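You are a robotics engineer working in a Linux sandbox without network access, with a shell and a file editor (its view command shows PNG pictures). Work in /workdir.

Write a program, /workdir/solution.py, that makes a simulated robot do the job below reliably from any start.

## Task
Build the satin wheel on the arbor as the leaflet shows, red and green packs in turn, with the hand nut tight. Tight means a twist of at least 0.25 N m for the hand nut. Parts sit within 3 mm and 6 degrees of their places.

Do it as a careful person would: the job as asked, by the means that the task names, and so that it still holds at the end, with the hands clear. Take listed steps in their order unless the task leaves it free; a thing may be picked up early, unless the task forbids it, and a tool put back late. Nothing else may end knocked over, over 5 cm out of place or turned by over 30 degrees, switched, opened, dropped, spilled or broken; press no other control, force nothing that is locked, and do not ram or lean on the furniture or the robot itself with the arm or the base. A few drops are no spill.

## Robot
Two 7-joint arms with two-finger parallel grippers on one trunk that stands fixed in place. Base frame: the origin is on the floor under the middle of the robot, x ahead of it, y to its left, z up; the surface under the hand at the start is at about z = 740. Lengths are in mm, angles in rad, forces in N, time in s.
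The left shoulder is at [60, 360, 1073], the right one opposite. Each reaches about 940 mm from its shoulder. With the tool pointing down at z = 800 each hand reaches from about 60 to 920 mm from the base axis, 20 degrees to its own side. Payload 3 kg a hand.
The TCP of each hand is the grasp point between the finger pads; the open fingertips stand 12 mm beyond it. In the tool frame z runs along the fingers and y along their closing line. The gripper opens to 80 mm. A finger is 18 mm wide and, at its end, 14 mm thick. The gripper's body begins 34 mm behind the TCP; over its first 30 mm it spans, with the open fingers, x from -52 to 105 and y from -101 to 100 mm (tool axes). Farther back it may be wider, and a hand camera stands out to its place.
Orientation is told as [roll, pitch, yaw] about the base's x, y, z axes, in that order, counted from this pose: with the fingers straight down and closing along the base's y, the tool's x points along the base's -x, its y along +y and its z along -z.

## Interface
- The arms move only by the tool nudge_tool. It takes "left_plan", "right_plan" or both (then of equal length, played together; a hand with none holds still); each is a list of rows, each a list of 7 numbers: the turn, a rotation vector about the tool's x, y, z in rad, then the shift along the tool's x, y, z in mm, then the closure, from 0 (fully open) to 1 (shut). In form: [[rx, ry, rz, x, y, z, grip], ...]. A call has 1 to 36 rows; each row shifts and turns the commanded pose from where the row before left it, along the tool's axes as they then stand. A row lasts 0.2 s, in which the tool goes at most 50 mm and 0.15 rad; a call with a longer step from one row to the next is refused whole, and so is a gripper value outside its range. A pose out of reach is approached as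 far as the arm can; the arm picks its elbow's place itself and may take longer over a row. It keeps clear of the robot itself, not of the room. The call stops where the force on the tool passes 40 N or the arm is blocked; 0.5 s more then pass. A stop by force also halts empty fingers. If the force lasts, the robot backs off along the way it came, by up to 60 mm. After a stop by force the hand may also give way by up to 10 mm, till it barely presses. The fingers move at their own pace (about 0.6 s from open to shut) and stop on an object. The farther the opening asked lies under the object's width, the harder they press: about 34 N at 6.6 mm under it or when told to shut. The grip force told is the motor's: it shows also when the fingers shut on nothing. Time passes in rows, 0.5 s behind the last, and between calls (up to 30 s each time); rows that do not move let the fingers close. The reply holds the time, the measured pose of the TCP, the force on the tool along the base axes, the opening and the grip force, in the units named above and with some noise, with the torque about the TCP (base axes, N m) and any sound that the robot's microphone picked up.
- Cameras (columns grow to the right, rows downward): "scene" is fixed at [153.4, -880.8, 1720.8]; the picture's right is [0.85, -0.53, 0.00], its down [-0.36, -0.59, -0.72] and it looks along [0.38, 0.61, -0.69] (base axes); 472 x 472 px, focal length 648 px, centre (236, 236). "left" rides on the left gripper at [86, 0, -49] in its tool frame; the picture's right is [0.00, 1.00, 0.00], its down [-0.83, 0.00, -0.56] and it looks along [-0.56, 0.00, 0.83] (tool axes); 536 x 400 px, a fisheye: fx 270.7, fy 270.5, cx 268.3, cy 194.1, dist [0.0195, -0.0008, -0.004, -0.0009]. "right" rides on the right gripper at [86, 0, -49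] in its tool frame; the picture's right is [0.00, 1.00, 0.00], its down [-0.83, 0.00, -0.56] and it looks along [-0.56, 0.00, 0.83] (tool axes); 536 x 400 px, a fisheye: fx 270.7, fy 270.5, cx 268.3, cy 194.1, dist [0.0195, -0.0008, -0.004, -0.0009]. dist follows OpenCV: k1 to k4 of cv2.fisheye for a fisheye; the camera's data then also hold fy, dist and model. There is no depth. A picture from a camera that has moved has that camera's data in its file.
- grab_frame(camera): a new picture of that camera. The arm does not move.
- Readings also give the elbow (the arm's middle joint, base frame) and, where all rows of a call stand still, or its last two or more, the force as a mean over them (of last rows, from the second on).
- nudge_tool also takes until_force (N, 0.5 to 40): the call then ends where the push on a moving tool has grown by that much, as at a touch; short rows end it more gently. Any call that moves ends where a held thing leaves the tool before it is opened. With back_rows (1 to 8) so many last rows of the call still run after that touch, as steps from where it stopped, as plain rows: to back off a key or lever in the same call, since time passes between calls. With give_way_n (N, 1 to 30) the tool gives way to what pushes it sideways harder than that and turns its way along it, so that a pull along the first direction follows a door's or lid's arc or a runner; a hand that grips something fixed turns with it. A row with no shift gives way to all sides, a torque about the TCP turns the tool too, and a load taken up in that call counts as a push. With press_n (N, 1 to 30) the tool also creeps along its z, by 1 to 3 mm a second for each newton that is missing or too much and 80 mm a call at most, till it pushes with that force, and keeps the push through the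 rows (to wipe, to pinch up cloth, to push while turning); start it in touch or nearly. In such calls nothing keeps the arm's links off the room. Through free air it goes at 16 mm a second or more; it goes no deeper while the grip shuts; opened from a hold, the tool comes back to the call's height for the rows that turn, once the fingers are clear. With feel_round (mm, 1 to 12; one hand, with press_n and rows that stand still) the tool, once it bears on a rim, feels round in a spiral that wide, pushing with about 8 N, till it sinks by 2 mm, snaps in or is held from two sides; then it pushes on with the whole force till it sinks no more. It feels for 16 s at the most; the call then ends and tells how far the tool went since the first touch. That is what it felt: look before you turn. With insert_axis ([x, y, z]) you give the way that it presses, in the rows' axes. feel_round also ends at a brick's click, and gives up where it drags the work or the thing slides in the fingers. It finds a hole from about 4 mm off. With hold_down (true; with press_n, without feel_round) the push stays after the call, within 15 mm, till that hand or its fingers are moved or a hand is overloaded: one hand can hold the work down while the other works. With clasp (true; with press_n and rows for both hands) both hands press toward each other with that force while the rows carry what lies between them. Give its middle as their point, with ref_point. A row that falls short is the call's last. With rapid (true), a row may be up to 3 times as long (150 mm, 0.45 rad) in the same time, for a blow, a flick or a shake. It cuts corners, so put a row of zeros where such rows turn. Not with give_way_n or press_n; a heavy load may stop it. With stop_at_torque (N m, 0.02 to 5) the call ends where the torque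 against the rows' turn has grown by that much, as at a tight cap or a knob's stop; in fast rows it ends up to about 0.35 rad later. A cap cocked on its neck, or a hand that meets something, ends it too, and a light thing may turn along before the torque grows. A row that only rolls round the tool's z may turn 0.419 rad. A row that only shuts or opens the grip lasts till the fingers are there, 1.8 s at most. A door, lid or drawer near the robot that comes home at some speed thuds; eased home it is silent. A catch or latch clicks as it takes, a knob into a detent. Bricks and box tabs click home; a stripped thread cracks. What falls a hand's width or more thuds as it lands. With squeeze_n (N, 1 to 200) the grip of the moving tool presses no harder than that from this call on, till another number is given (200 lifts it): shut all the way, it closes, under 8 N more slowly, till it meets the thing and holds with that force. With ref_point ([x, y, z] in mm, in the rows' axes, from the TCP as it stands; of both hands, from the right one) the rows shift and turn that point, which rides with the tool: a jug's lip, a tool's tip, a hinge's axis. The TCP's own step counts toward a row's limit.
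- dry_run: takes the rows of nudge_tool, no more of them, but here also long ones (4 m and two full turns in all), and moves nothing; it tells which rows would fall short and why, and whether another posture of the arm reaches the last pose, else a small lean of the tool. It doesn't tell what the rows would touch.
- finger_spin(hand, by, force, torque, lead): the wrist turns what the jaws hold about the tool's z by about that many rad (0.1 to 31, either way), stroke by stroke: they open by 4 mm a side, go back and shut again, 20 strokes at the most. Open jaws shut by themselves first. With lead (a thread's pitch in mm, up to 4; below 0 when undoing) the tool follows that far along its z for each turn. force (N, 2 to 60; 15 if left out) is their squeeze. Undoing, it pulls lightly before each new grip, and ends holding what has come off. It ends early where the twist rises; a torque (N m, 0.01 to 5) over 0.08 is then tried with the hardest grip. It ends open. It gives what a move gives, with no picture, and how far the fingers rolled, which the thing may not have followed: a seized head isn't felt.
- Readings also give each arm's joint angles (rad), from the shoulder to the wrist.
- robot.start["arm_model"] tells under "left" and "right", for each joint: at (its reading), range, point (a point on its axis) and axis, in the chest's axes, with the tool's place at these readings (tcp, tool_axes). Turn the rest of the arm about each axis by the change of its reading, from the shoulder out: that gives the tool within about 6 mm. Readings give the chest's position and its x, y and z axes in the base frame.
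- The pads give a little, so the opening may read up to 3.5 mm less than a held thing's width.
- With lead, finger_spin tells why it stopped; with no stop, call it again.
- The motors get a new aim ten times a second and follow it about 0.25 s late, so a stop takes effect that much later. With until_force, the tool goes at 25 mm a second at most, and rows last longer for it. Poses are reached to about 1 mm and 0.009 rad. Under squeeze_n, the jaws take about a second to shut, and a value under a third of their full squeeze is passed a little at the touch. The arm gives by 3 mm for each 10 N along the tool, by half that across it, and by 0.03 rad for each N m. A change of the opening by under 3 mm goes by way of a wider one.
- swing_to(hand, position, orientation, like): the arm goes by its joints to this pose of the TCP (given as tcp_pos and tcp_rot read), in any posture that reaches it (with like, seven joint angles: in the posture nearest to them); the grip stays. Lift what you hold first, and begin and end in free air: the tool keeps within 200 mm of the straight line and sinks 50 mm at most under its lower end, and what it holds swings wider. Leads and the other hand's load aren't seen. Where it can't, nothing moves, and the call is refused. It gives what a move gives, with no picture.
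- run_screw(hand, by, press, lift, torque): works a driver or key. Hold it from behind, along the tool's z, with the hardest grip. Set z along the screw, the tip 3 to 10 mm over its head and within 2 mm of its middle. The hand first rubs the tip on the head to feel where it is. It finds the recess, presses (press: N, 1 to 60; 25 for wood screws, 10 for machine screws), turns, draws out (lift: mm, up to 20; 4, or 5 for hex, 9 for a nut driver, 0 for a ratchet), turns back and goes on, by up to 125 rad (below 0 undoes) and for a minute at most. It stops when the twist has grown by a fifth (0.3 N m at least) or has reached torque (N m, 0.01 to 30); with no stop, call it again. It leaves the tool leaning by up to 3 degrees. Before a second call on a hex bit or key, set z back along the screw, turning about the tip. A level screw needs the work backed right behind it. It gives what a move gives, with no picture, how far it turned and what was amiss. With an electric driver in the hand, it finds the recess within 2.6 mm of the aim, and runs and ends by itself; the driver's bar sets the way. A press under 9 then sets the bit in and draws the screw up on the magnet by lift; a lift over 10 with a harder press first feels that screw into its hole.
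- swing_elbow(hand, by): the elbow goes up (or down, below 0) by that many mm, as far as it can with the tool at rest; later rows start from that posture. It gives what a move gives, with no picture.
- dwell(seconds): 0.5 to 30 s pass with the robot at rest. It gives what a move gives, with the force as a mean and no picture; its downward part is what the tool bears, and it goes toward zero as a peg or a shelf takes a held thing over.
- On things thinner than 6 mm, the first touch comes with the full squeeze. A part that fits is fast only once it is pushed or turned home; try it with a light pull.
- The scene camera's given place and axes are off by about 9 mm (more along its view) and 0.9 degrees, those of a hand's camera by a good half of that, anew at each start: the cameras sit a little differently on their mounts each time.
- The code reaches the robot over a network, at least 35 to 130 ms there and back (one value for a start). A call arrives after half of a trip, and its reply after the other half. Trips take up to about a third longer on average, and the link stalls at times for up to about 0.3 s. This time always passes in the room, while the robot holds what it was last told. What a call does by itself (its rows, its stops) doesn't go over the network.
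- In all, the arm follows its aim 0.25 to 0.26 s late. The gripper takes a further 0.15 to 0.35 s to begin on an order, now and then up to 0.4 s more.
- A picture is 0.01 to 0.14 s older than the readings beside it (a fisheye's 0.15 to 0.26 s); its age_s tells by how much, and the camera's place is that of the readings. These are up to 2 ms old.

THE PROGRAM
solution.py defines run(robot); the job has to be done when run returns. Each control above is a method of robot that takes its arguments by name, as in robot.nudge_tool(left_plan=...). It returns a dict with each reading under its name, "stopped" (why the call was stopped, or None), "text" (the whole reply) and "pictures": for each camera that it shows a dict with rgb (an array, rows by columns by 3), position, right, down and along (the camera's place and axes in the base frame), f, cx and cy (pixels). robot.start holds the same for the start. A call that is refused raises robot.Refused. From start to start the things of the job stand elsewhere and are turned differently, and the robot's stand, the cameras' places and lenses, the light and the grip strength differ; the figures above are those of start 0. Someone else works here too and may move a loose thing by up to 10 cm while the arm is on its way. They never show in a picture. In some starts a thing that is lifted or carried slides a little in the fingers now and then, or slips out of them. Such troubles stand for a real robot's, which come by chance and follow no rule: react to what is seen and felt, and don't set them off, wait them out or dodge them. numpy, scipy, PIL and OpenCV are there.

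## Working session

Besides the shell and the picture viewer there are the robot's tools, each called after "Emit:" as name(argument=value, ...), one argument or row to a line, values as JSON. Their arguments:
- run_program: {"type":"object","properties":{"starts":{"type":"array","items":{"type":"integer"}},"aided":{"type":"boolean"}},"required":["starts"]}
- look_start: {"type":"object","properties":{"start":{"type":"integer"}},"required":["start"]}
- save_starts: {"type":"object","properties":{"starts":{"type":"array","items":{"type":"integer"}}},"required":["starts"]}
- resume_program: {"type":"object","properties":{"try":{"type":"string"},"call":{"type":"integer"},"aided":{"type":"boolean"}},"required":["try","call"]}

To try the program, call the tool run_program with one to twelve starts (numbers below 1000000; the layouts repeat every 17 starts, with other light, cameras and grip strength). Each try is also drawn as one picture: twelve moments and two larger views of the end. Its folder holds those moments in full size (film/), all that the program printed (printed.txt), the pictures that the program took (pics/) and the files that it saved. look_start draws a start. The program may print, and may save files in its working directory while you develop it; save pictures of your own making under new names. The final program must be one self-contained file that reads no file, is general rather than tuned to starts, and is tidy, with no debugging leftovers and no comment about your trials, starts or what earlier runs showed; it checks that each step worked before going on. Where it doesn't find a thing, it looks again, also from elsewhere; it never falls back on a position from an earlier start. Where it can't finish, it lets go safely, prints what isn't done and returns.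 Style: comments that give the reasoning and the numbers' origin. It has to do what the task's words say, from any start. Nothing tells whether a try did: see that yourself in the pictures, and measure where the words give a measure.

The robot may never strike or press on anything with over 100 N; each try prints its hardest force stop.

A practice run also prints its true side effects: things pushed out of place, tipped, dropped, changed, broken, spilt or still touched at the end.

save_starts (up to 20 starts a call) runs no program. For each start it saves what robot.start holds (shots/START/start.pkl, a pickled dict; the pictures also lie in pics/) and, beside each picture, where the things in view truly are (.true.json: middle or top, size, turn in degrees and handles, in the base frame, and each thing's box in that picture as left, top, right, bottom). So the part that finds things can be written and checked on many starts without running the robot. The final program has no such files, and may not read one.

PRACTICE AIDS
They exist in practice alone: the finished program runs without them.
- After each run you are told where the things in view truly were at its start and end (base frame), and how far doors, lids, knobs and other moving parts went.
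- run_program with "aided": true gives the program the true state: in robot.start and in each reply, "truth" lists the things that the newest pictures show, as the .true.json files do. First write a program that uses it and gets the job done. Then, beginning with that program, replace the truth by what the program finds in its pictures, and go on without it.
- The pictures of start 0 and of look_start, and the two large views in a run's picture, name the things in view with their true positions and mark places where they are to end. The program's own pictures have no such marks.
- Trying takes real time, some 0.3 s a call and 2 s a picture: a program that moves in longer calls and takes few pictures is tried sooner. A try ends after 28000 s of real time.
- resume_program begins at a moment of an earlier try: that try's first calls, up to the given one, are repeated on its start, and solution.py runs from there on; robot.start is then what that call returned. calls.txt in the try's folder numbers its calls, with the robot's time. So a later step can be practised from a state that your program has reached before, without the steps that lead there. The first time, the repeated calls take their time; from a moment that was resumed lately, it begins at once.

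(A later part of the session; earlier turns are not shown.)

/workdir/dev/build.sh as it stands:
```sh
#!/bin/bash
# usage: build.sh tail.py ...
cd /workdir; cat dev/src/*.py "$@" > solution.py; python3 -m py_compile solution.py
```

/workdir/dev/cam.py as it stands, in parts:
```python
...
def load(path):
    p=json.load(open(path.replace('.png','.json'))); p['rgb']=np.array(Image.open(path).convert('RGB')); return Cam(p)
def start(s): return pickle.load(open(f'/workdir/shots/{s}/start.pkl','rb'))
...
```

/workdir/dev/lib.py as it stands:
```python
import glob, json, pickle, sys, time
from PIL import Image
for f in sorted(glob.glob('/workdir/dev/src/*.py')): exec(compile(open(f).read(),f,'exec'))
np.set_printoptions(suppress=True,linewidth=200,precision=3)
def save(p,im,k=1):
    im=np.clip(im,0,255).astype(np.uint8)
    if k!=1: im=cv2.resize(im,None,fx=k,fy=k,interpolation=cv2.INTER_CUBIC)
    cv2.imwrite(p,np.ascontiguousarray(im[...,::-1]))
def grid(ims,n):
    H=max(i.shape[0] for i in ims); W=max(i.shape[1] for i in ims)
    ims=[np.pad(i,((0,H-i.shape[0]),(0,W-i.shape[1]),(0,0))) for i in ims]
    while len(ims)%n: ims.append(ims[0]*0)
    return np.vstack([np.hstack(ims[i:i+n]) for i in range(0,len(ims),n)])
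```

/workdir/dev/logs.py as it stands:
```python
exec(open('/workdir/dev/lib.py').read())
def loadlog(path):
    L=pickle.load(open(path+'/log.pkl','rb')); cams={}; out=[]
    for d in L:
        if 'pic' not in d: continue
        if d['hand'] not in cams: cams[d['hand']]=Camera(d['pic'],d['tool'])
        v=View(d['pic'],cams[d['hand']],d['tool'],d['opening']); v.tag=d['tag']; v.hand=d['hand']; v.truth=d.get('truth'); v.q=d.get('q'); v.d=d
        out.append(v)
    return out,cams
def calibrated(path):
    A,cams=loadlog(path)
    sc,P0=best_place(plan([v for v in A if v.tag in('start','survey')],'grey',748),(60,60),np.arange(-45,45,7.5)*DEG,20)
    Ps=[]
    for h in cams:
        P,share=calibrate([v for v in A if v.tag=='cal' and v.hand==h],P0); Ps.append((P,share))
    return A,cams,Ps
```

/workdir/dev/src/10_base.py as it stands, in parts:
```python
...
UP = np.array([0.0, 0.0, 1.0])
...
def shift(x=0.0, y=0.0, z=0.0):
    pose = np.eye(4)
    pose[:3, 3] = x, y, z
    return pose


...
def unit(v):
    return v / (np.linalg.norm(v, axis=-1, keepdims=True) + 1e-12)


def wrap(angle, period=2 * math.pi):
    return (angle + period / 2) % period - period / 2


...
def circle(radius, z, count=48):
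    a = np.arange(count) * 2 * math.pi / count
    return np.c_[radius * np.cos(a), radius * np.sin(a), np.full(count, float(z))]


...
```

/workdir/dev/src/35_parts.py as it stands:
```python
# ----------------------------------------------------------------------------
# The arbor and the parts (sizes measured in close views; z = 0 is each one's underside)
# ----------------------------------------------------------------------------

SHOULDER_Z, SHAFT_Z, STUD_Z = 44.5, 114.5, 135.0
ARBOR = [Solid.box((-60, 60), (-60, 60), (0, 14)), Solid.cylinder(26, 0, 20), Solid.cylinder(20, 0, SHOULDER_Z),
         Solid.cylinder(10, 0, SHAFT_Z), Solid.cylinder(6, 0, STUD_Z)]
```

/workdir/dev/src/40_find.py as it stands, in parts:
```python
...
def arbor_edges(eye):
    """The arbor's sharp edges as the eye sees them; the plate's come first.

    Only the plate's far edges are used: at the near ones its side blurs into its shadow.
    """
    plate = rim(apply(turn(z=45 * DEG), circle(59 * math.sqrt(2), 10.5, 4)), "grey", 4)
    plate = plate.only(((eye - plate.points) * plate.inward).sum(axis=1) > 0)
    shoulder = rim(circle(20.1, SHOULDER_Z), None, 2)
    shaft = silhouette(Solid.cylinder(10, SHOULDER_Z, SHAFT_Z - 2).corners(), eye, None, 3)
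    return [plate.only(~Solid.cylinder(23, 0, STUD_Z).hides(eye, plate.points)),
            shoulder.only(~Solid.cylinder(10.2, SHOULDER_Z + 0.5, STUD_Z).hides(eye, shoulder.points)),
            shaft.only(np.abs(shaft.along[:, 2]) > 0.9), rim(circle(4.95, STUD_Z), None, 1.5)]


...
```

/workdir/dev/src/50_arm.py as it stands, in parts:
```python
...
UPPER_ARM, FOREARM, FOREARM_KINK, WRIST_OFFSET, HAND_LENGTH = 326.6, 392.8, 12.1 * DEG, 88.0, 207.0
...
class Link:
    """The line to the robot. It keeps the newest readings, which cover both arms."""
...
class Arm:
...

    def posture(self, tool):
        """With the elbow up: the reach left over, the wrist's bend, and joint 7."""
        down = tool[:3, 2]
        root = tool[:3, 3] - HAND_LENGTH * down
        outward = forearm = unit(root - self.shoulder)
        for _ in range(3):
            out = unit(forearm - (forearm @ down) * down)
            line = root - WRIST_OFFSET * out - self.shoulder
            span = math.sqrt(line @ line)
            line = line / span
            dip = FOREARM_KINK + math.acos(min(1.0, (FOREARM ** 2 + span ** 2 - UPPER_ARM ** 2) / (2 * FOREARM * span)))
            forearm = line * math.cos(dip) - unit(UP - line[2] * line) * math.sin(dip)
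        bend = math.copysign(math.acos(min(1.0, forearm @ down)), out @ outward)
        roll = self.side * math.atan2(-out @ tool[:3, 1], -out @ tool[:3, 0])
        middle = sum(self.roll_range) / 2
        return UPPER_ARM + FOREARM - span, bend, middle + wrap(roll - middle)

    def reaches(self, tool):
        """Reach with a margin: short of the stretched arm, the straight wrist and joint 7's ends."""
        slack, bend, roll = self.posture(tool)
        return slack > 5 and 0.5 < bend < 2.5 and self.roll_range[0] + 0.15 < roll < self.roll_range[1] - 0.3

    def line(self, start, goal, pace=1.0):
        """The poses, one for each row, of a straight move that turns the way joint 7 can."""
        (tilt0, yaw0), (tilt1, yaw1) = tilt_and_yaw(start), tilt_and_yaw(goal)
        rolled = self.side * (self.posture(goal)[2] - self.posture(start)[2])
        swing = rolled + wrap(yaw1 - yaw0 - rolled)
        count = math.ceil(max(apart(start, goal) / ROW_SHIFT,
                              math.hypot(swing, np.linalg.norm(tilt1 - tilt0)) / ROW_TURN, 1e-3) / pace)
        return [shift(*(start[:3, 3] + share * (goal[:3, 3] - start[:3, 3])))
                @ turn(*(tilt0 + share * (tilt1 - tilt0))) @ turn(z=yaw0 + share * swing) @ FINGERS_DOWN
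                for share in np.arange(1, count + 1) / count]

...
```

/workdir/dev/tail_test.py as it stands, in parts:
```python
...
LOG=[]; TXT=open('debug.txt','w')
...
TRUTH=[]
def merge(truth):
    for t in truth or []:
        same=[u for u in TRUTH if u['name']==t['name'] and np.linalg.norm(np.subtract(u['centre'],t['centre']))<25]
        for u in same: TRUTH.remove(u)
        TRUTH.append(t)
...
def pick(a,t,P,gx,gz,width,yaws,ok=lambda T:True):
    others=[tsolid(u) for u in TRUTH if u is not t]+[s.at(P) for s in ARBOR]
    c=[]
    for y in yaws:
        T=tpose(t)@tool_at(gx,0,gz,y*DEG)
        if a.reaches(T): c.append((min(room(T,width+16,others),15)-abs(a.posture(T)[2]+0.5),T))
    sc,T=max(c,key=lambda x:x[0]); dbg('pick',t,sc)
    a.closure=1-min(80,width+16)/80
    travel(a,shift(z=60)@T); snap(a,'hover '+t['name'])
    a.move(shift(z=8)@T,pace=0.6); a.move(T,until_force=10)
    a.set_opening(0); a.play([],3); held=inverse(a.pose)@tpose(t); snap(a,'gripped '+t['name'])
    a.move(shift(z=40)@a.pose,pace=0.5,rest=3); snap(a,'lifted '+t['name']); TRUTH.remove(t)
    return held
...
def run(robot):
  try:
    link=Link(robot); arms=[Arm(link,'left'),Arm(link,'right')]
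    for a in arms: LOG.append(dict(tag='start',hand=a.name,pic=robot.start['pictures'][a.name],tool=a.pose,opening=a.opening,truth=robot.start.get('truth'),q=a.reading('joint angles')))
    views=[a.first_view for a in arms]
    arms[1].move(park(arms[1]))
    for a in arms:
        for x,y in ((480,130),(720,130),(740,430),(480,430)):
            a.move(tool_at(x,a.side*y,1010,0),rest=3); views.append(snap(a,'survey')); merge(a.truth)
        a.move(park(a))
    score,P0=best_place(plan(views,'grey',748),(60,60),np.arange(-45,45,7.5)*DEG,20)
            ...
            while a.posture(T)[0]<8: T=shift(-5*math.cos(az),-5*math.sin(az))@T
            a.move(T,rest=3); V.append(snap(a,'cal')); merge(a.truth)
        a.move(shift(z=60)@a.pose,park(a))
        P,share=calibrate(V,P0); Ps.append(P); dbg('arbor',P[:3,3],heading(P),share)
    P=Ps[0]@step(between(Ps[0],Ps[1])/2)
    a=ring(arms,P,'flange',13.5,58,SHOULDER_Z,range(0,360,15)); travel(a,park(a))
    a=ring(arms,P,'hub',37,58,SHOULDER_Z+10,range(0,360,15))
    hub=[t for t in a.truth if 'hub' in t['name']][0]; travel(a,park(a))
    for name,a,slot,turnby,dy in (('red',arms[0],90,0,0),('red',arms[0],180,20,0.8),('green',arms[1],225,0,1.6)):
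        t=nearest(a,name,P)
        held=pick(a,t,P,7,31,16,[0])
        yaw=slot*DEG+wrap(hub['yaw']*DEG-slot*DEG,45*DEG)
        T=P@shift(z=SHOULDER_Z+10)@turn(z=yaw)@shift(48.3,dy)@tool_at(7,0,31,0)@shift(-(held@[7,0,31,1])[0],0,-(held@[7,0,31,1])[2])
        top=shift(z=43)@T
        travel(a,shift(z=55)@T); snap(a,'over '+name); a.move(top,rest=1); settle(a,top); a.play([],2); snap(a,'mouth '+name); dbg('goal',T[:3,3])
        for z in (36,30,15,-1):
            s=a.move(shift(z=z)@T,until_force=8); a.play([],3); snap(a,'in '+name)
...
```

```bash
cd /workdir && tail -n 42 runs/007_start0/debug.txt | cut -c1-330; grep arbor runs/007*/debug.txt; tail -5 runs/007_start3/debug.txt | cut -c1-300; python3 - <<'EOF'
exec(open('dev/logs.py').read())
A,c=loadlog('runs/007_start0')
V=[v for v in A if v.tag not in('start','survey','cal')]
print([v.tag for v in V])
save('viz/a.png',grid([v.rgb*1.2 for v in V],4))
EOF
```

```text
48 snap gripped wheel flange [('leaflet', [967.0, 7.0, 873.0], -90.0, 0)]
49 nudge_tool left 83.2 [709.2, 136.3, 793.0] [-0.002, -0.002, -0.89] F [-0.8, 0.1, -1.8] M [-0.01, -0.01, -0.01] w 56.9 34.5 None {} | ["left joints allow a turn about the tool's z of: [2.793, -3.142]"]
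50 snap lifted wheel flange [('wheel f', [709.0, 137.0, 785.0], 99.0, 0), ('leaflet', [967.0, 7.0, 873.0], -90.0, 0)]
51 nudge_tool left 86.3 [670.9, -21.4, 897.5] [0.002, 0.0, -1.042] F [0.2, 0.1, -1.3] M [0.01, 0.01, 0.02] w 56.6 32.6 None {} | ["left joints allow a turn about the tool's z of: [2.967, -2.967]"]
52 nudge_tool left 87.2 [669.9, -20.8, 898.3] [-0.003, -0.003, -1.037] F [-0.1, -0.2, -2.6] M [-0.02, -0.01, 0.02] w 56.6 32.0 None {} | ["left joints allow a turn about the tool's z of: [2.967, -2.967]"]
53 nudge_tool left 88.2 [669.7, -20.8, 897.6] [-0.003, -0.003, -1.037] F [0.2, -0.7, -1.8] M [0.02, -0.03, 0.0] w 56.6 31.9 None {} | ["left joints allow a turn about the tool's z of: [2.967, -2.967]"]
54 nudge_tool left 89.2 [670.5, -20.9, 897.4] [-0.004, -0.004, -1.045] F [0.4, -0.2, -2.2] M [0.0, -0.02, 0.0] w 56.6 32.2 None {} | ["left joints allow a turn about the tool's z of: [2.967, -2.967]"]
55 snap over flange [('wheel f', [670.0, -20.0, 883.0], 86.0, 0), ('leaflet', [967.0, 7.0, 873.0], -90.0, 0)]
56 nudge_tool left 91.9 [670.6, -21.1, 844.0] [-0.003, -0.003, -1.037] F [0.8, 0.3, -1.4] M [-0.01, 0.02, -0.01] w 56.6 31.7 None {'until_force': 10} | ["left joints allow a turn about the tool's z of: [2.967, -2.967]"]
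57 nudge_tool left 93.1 [670.5, -21.2, 844.1] [-0.003, -0.003, -1.037] F [-0.5, -0.6, -1.2] M [-0.02, 0.03, 0.03] w 56.6 32.2 None {} | ["left joints allow a turn about the tool's z of: [2.967, -2.967]"]
58 snap on flange [('wheel f', [670.0, -20.0, 830.0], 87.0, 0), ('leaflet', [967.0, 7.0, 873.0], -90.0, 0)]
59 nudge_tool left 94.6 [670.5, -21.2, 844.1] [-0.003, -0.003, -1.037] F [0.1, 0.4, 0.4] M [0.02, 0.01, 0.01] w 67.4 0.1 None {} | ["left joints allow a turn about the tool's z of: [2.967, -2.967]"]
60 nudge_tool left 95.8 [670.5, -21.2, 844.1] [-0.003, -0.003, -1.037] F [0.4, 0.2, -0.2] M [-0.01, 0.01, -0.04] w 67.4 0.0 None {} | ["left joints allow a turn about the tool's z of: [2.967, -2.967]"]
61 snap released flange [('wheel f', [670.0, -20.0, 790.0], 84.0, 0), ('leaflet', [967.0, 7.0, 873.0], -90.0, 0)]
62 nudge_tool left 97.5 [670.2, -22.2, 914.4] [-0.003, -0.003, -1.037] F [-0.6, -0.6, -0.7] M [-0.01, 0.0, 0.04] w 67.4 0.0 None {} | ["left joints allow a turn about the tool's z of: [2.967, -2.967]"]
63 snap after flange [('wheel f', [670.0, -20.0, 790.0], 84.0, 0), ('leaflet', [967.0, 7.0, 873.0], -90.0, 0)]
64 nudge_tool left 101.9 [461.1, 523.1, 1050.0] [0.0, 0.002, -0.001] F [0.6, -0.7, 0.0] M [-0.02, 0.01, 0.01] w 67.4 0.2 None {} | ["left joints allow a turn about the tool's z of: [3.142, -3.316]"]
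pick {'name': 'slotted hub', 'centre': [741.0, -214.0, 760.0], 'size': [58.0, 58.0, 40.0], 'yaw': -109.0, 'tilt': 0, 'foot_top_z': [740.0, 780.0]} 14.995548440959707
65 nudge_tool right 106.3 [740.7, -214.3, 836.1] [-0.002, 0.0, 0.716] F [-0.5, 0.0, 0.7] M [0.0, 0.01, -0.03] w 74.2 0.1 None {} | ["right joints allow a turn about the tool's z of: [3.142, -2.967]"]
66 snap hover slotted hub [('wheel f', [670.0, -20.0, 790.0], 84.0, 0), ('leaflet', [967.0, 7.0, 873.0], -90.0, 0)]
67 nudge_tool right 107.3 [740.5, -215.0, 786.0] [0.002, 0.003, 0.716] F [-0.3, -0.2, 0.7] M [0.03, 0.0, -0.03] w 74.2 0.2 None {} | ["right joints allow a turn about the tool's z of: [3.142, -2.967]"]
68 nudge_tool right 108.3 [741.0, -213.6, 776.9] [0.0, 0.003, 0.716] F [0.5, -0.5, 0.9] M [-0.02, 0.01, 0.01] w 74.2 0.1 None {'until_force': 10} | ["right joints allow a turn about the tool's z of: [3.142, -2.967]"]
69 nudge_tool right 109.9 [740.8, -214.0, 777.1] [0.001, -0.004, 0.714] F [1.2, 0.1, 1.0] M [-0.01, -0.02, 0.04] w 57.8 33.5 None {} | ["right joints allow a turn about the tool's z of: [3.142, -2.967]"]
70 nudge_tool right 111.1 [740.8, -214.0, 777.1] [0.001, -0.004, 0.714] F [0.1, -0.3, -0.3] M [-0.07, 0.0, -0.02] w 57.8 34.1 None {} | ["right joints allow a turn about the tool's z of: [3.142, -2.967]"]
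71 snap gripped slotted hub [('wheel f', [670.0, -20.0, 790.0], 84.0, 0), ('leaflet', [967.0, 7.0, 873.0], -90.0, 0)]
72 nudge_tool right 112.7 [741.4, -214.2, 817.0] [0.001, -0.004, 0.714] F [-0.8, -0.5, -1.8] M [0.0, 0.0, -0.03] w 57.8 34.3 None {} | ["right joints allow a turn about the tool's z of: [3.142, -2.967]"]
73 snap lifted slotted hub [('wheel f', [670.0, -20.0, 790.0], 84.0, 0), ('slotted', [742.0, -214.0, 800.0], -109.0, 0), ('leaflet', [967.0, 7.0, 873.0], -90.0, 0)]
74 nudge_tool right 115.8 [669.9, -18.1, 920.5] [0.0, 0.002, 1.054] F [0.2, 0.3, -1.5] M [-0.02, 0.03, -0.01] w 57.8 34.3 None {} | ["right joints allow a turn about the tool's z of: [3.142, -2.967]"]
75 nudge_tool right 116.8 [669.8, -20.6, 922.1] [0.0, -0.007, 1.054] F [0.4, -0.9, -2.3] M [-0.02, 0.01, 0.01] w 57.8 33.7 None {} | ["right joints allow a turn about the tool's z of: [3.142, -2.967]"]
76 nudge_tool right 117.7 [669.4, -19.1, 922.8] [0.0, -0.007, 1.054] F [-0.6, -0.5, -2.1] M [0.01, 0.02, -0.04] w 57.8 34.2 None {} | ["right joints allow a turn about the tool's z of: [3.142, -2.967]"]
77 nudge_tool right 118.7 [670.4, -20.5, 921.6] [0.0, -0.007, 1.054] F [0.5, -0.3, -1.2] M [0.02, -0.03, 0.03] w 57.8 33.7 None {} | ["right joints allow a turn about the tool's z of: [3.142, -2.967]"]
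78 nudge_tool right 119.6 [669.6, -20.2, 922.2] [0.009, 0.002, 1.054] F [0.6, -0.4, -1.6] M [0.02, 0.01, 0.04] w 57.8 33.3 None {} | ["right joints allow a turn about the tool's z of: [3.142, -2.967]"]
79 snap over hub [('wheel f', [670.0, -20.0, 790.0], 84.0, 0), ('slotted', [670.0, -20.0, 905.0], -89.0, 1), ('leaflet', [967.0, 7.0, 873.0], -90.0, 0)]
80 nudge_tool right 123.4 [670.0, -20.0, 845.0] [0.002, -0.007, 1.054] F [-0.2, -0.8, -1.3] M [0.03, 0.01, 0.02] w 57.8 33.8 None {'until_force': 10} | ["right joints allow a turn about the tool's z of: [3.142, -2.967]"]
81 nudge_tool right 124.6 [669.9, -19.8, 844.5] [0.002, -0.007, 1.054] F [-0.5, -0.5, -1.6] M [0.01, 0.04, 0.01] w 57.8 33.9 None {} | ["right joints allow a turn about the tool's z of: [3.142, -2.967]"]
82 snap on hub [('wheel f', [670.0, -20.0, 790.0], 84.0, 0), ('slotted', [670.0, -20.0, 827.0], -89.0, 0), ('leaflet', [967.0, 7.0, 873.0], -90.0, 0)]
83 nudge_tool right 125.8 [669.8, -19.8, 845.0] [0.002, -0.007, 1.054] F [0.1, 0.3, -0.4] M [0.02, -0.03, 0.0] w 67.6 0.0 None {} | ["right joints allow a turn about the tool's z of: [3.142, -2.967]"]
84 nudge_tool right 127.0 [669.8, -19.8, 844.8] [0.002, -0.007, 1.054] F [-0.7, 0.4, 0.6] M [-0.01, 0.02, 0.02] w 67.6 0.0 None {} | ["right joints allow a turn about the tool's z of: [3.142, -2.967]"]
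85 snap released hub [('wheel f', [670.0, -20.0, 790.0], 84.0, 0), ('slotted', [670.0, -20.0, 815.0], -89.0, 0), ('leaflet', [967.0, 7.0, 873.0], -90.0, 0)]
86 nudge_tool right 128.6 [669.9, -20.3, 914.9] [0.0, -0.007, 1.054] F [0.4, -0.3, 0.1] M [-0.01, -0.05, 0.0] w 67.6 0.1 None {} | ["right joints allow a turn about the tool's z of: [3.142, -2.967]"]
87 snap after hub [('wheel f', [670.0, -20.0, 790.0], 84.0, 0), ('slotted', [670.0, -20.0, 815.0], -89.0, 0), ('leaflet', [967.0, 7.0, 873.0], -90.0, 0)]
88 nudge_tool right 132.8 [457.4, -518.9, 1051.5] [-0.003, 0.002, -0.007] F [-1.1, 0.6, -0.9] M [-0.01, -0.02, -0.02] w 67.6 0.2 None {} | ["right joints allow a turn about the tool's z of: [3.316, -3.142]"]
runs/007_start0/debug.txt:arbor [670.02626339 -19.91557757 740.        ] 0.009424613521646946 0.9558498896247241
runs/007_start0/debug.txt:arbor [670.05752634 -19.93678334 740.        ] 0.005574060170851578 0.9541484716157205
runs/007_start3/debug.txt:arbor [669.86966714 -70.12891194 740.        ] -0.0005939883431356906 0.9531772575250836
runs/007_start3/debug.txt:arbor [670.08036058 -69.79671938 740.        ] 0.010905920602641575 0.9435146443514645
38 snap cal [('leaflet', [965.0, 2.0, 873.0], -87.0, 0)]
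39 nudge_tool right 67.2 [648.3, -78.2, 913.9] [-0.003, -0.003, -2.697] F [-0.2, 1.0, -0.8] M [0.05, 0.0, -0.02] w 80.1 0.0 None {} | ["right joints allow a turn about the tool's z of: [5.236, -1.047]"]
40 snap cal [('leaflet', [965.0, 2.0, 873.0], -87.0, 0)]
41 nudge_tool right 73.5 [459.1, -520.2, 1049.9] [0.0, -0.009, 0.005] F [-0.3, 0.8, 0.8] M [0.0, 0.03, -0.01] w 80.1 0.0 None {} | ["right joints allow a turn about the tool's z of: [3.316, -3.142]"]
arbor [670.08036058 -69.79671938 740.        ] 0.010905920602641575 0.9435146443514645
['hover wheel flange', 'gripped wheel flange', 'lifted wheel flange', 'over flange', 'on flange', 'released flange', 'after flange', 'hover slotted hub', 'gripped slotted hub', 'lifted slotted hub', 'over hub', 'on hub', 'released hub', 'after hub']
```

View /workdir/viz/a.png

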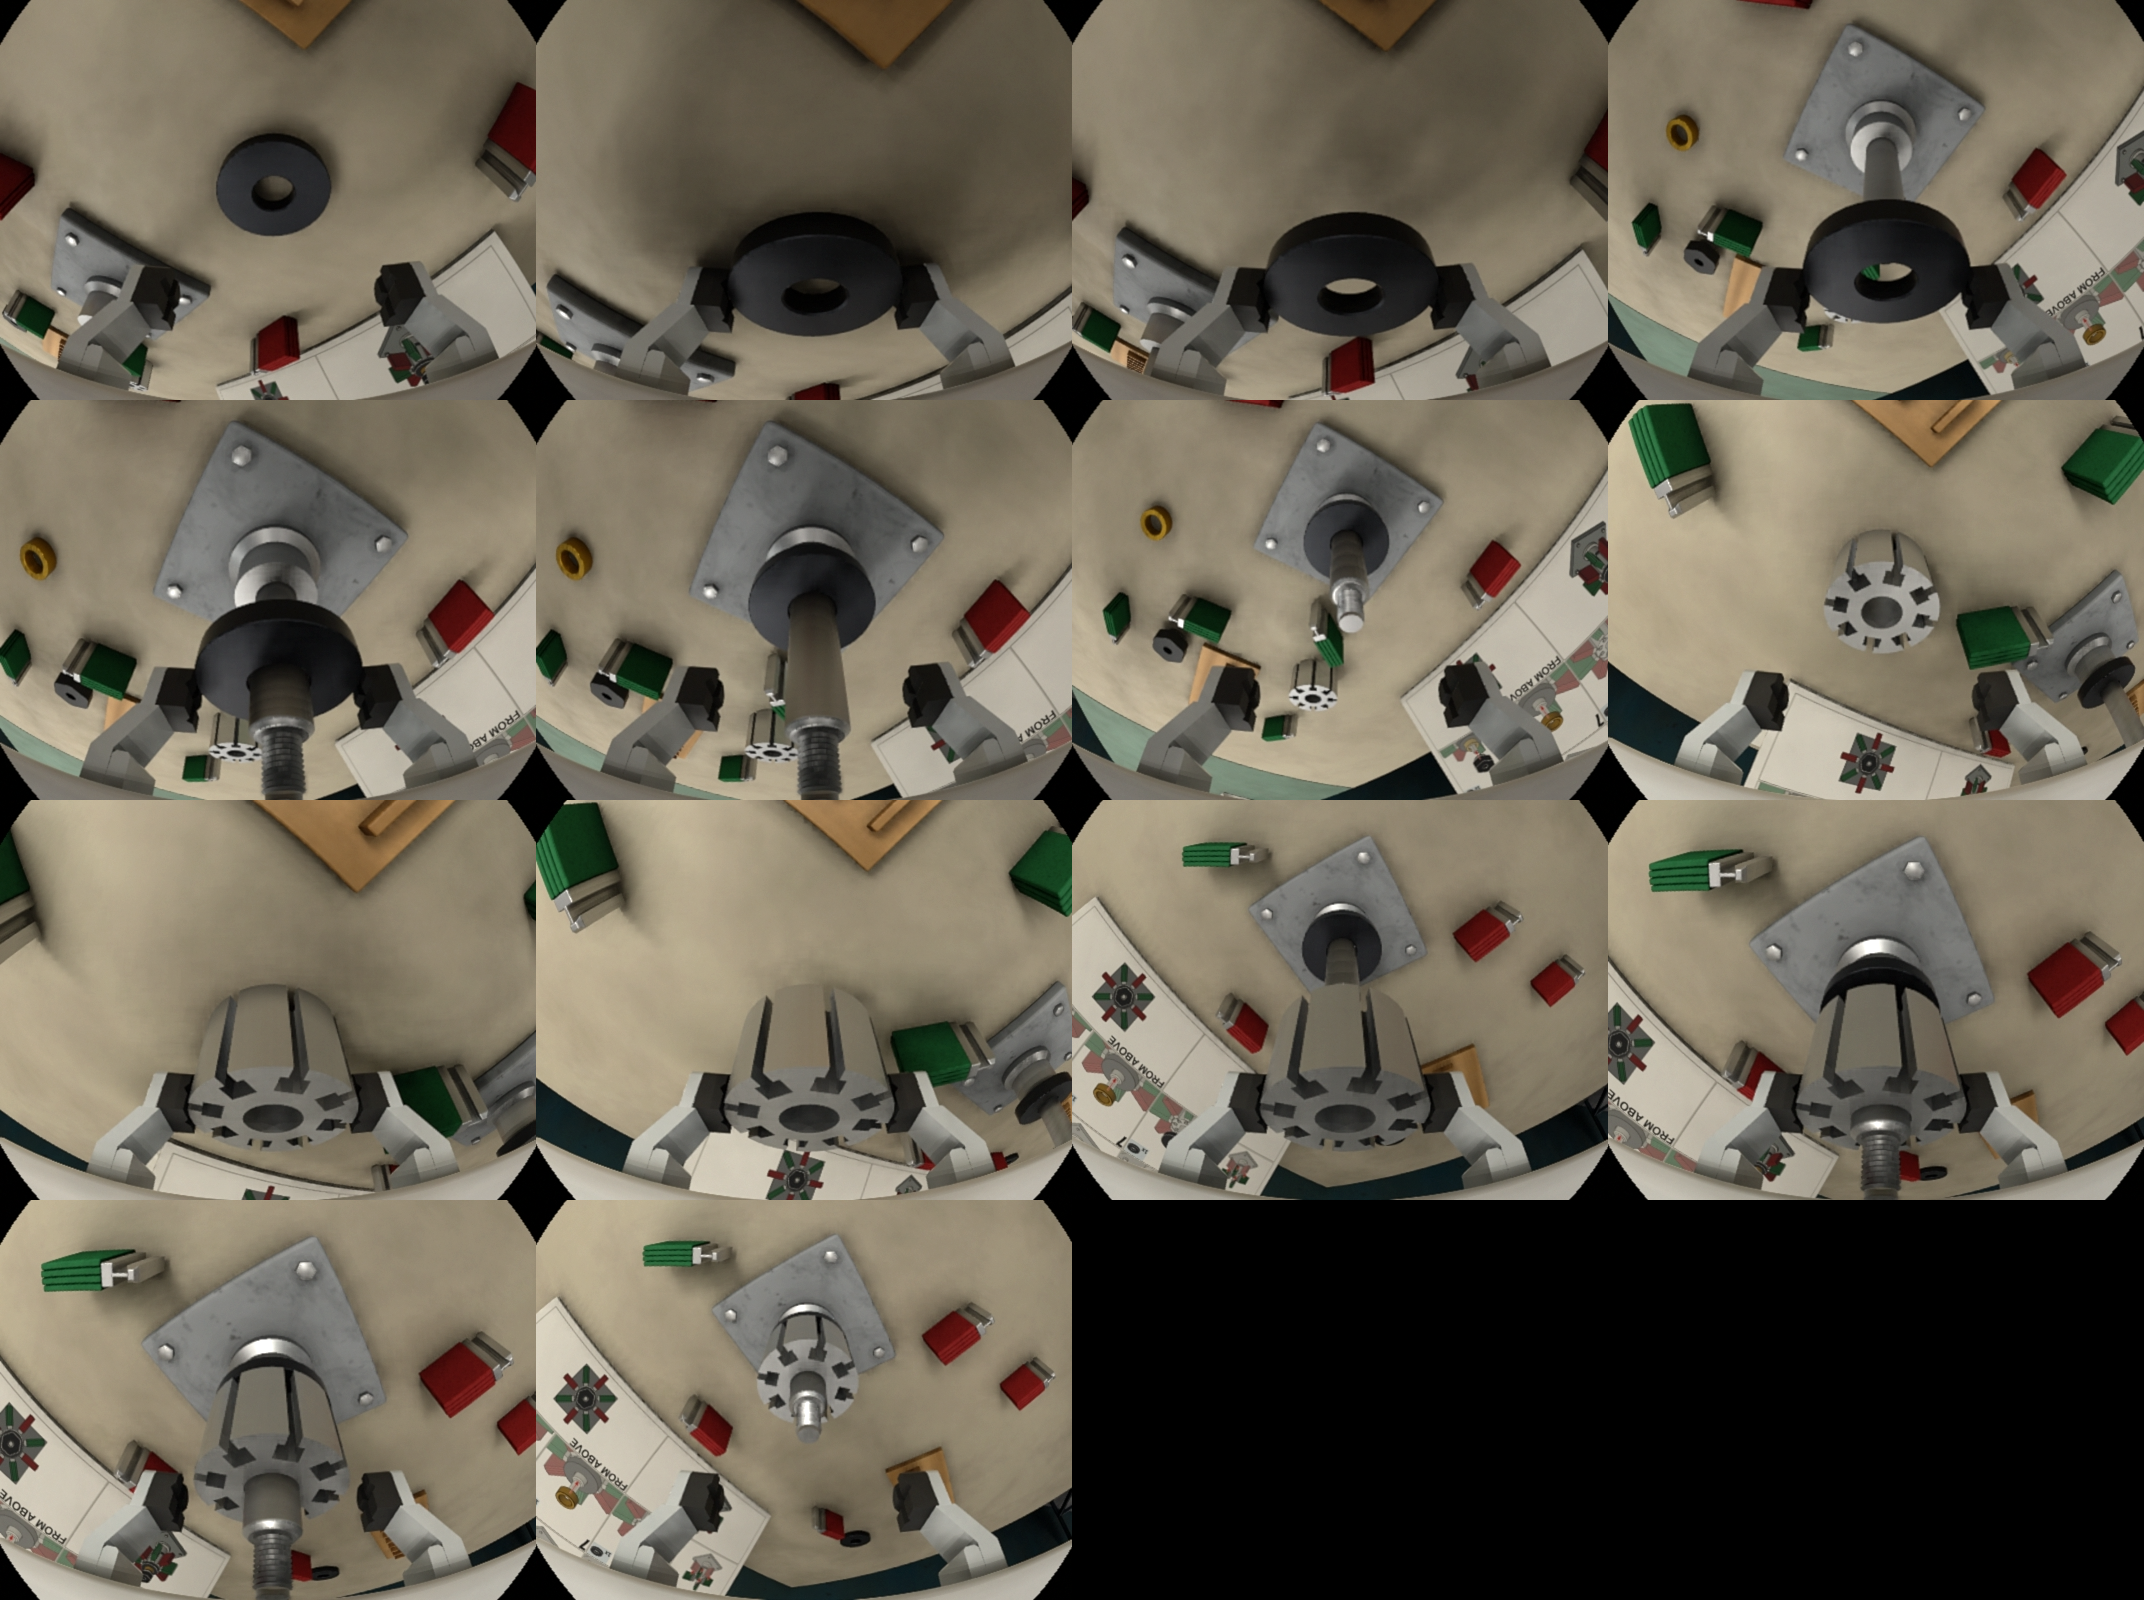

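```bash
cd /workdir && python3 - <<'EOF'
p='dev/src/50_arm.py'; s=open(p).read()
a=s.index('    def posture('); b=s.index('    def line(')
s=s[:a]+'''    def posture(self, tool):
        """With the elbow up: the reach left over, the wrist's bend, its sideways skew, and joint 7."""
        down = tool[:3, 2]
        root = tool[:3, 3] - HAND_LENGTH * down - self.shoulder
        forearm = unit(root)
        # With a nearly straight wrist the forearm tells little about the way the wrist faces;
        # the robot then keeps it facing outward and moves the elbow instead.
        outward = 0.7 * unit(root * [1, 1, 0]) + 0.3 * UP * (down @ unit(root * [1, 1, 0]))
        for _ in range(3):
            out = forearm + outward
            out = unit(out - (out @ down) * down)
            line = root - WRIST_OFFSET * out
            span = max(100.0, math.sqrt(line @ line))
            line = line / span
            dip = FOREARM_KINK + math.acos(min(1.0, (FOREARM ** 2 + span ** 2 - UPPER_ARM ** 2) / (2 * FOREARM * span)))
            forearm = line * math.cos(dip) - unit(UP - line[2] * line) * math.sin(dip)
        ahead, along = forearm @ out, forearm @ down
        roll = self.side * math.atan2(-out @ tool[:3, 1], -out @ tool[:3, 0])
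        middle = sum(self.roll_range) / 2
        return (UPPER_ARM + FOREARM - span, math.atan2(ahead, along),
                math.sqrt(max(0.0, 1 - ahead ** 2 - along ** 2)), middle + wrap(roll - middle))

    def roll(self, tool):
        return self.posture(tool)[3]

    def reaches(self, tool):
        """Reach with a margin: short of the stretched arm, an awkward wrist and joint 7's ends."""
        slack, bend, skew, roll = self.posture(tool)
        return (slack > 5 and -0.15 < bend < 2.5 and skew < 0.25
                and self.roll_range[0] + 0.15 < roll < self.roll_range[1] - 0.3)

'''+s[b:]
s=s.replace("(self.posture(goal)[2] - self.posture(start)[2])","(self.roll(goal) - self.roll(start))")
open(p,'w').write(s)
p='dev/src/35_parts.py'; s=open(p).read()
s=s.replace("44.5, 114.5, 135.0","45.0, 115.0, 135.0"); open(p,'w').write(s)
p='dev/src/40_find.py'; s=open(p).read()
s=s.replace("circle(20.1, SHOULDER_Z)","circle(20.1, SHOULDER_Z - 0.4)"); open(p,'w').write(s)
p='dev/tail_test.py'; s=open(p).read()
s=s.replace("a.posture(T)[2]","a.roll(T)")
a=s.index("    link=Link(robot); arms="); b=s.index("    for name,a,slot,turnby")
s=s[:a]+'''    old=pickle.load(open('/workdir/runs/007_start0/log.pkl','rb')); st=pickle.load(open('/workdir/shots/0/start.pkl','rb'))
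    link=Link(robot); link.readings=st; arms=[Arm(link,'left'),Arm(link,'right')]; link.readings=robot.start
    LOG.extend(old)
    for d in old:
        if d['tag'] in('survey','cal'): merge(d['truth'])
    TRUTH[:]=[t for t in TRUTH if t['centre'][:2] not in([709.,137.],[741.,-214.]) and t['name']!='leaflet']
    P=shift(670,-20,740); hub=dict(yaw=-89)
'''+s[b:]
open(p,'w').write(s)
EOF
dev/build.sh dev/tail_test.py
```

```text
(no output)
```

Emit:
resume_program(
  try="007_start0",
  call=88,
  aided=true,
)

```text
start 0: the program ran to its end; ended at 501 s after 165 calls; force stops 0; side effects: none; picture: runs/008_start0/film.png
truly, at the start (base frame, mm): wheel flange middle [788.0, 371.0, 745.0], turned 77.0 degrees; wheel flange middle [709.0, 137.0, 745.0], turned 99.0 degrees; slotted hub middle [741.0, -214.0, 760.0], turned -109.0 degrees; red fleece pack middle [789.0, 256.0, 760.0], turned 108.0 degrees; red fleece pack middle [473.0, 138.0, 760.0], turned 17.0 degrees; red fleece pack middle [550.0, 36.0, 760.0], turned 14.0 degrees; red fleece pack middle [810.0, 12.0, 760.0], turned 94.0 degrees; green fleece pack middle [712.0, -128.0, 760.0], turned -38.0 degrees; green fleece pack middle [475.0, -254.0, 760.0], turned 98.0 degrees; green fleece pack middle [585.0, -177.0, 760.0], turned 3.0 degrees; green fleece pack middle [747.0, -351.0, 760.0], turned -125.0 degrees; brass collar middle [510.0, -103.0, 746.0], turned -57.0 degrees; hand nut middle [555.0, -255.0, 753.0], turned 89.0 degrees; pack rack middle [635.0, 290.0, 748.0], turned -90.0 degrees; pack rack middle [635.0, -330.0, 748.0], turned -90.0 degrees
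truly, at the end (base frame, mm): wheel flange middle [670.0, -20.0, 840.0], turned 91.0 degrees; wheel flange middle [670.0, -20.0, 790.0], turned 86.0 degrees; slotted hub middle [670.0, -20.0, 815.0], turned -69.0 degrees; red fleece pack middle [789.0, 256.0, 760.0], turned 108.0 degrees; red fleece pack middle [653.0, 24.0, 814.0], turned 111.0 degrees; red fleece pack middle [626.0, -38.0, 814.0], turned -159.0 degrees; red fleece pack middle [810.0, 12.0, 760.0], turned 94.0 degrees; green fleece pack middle [712.0, -128.0, 760.0], turned -38.0 degrees; green fleece pack middle [538.0, -192.0, 760.0], turned 147.0 degrees; green fleece pack middle [585.0, -177.0, 760.0], turned 3.0 degrees; green fleece pack middle [747.0, -351.0, 760.0], turned -125.0 degrees; brass collar middle [670.0, -20.0, 851.0], turned -46.0 degrees; hand nut middle [670.0, -20.0, 870.0], turned 146.0 degrees; pack rack middle [635.0, -330.0, 748.0], turned -90.0 degrees; pack rack middle [635.0, 290.0, 748.0], turned -90.0 degrees
```

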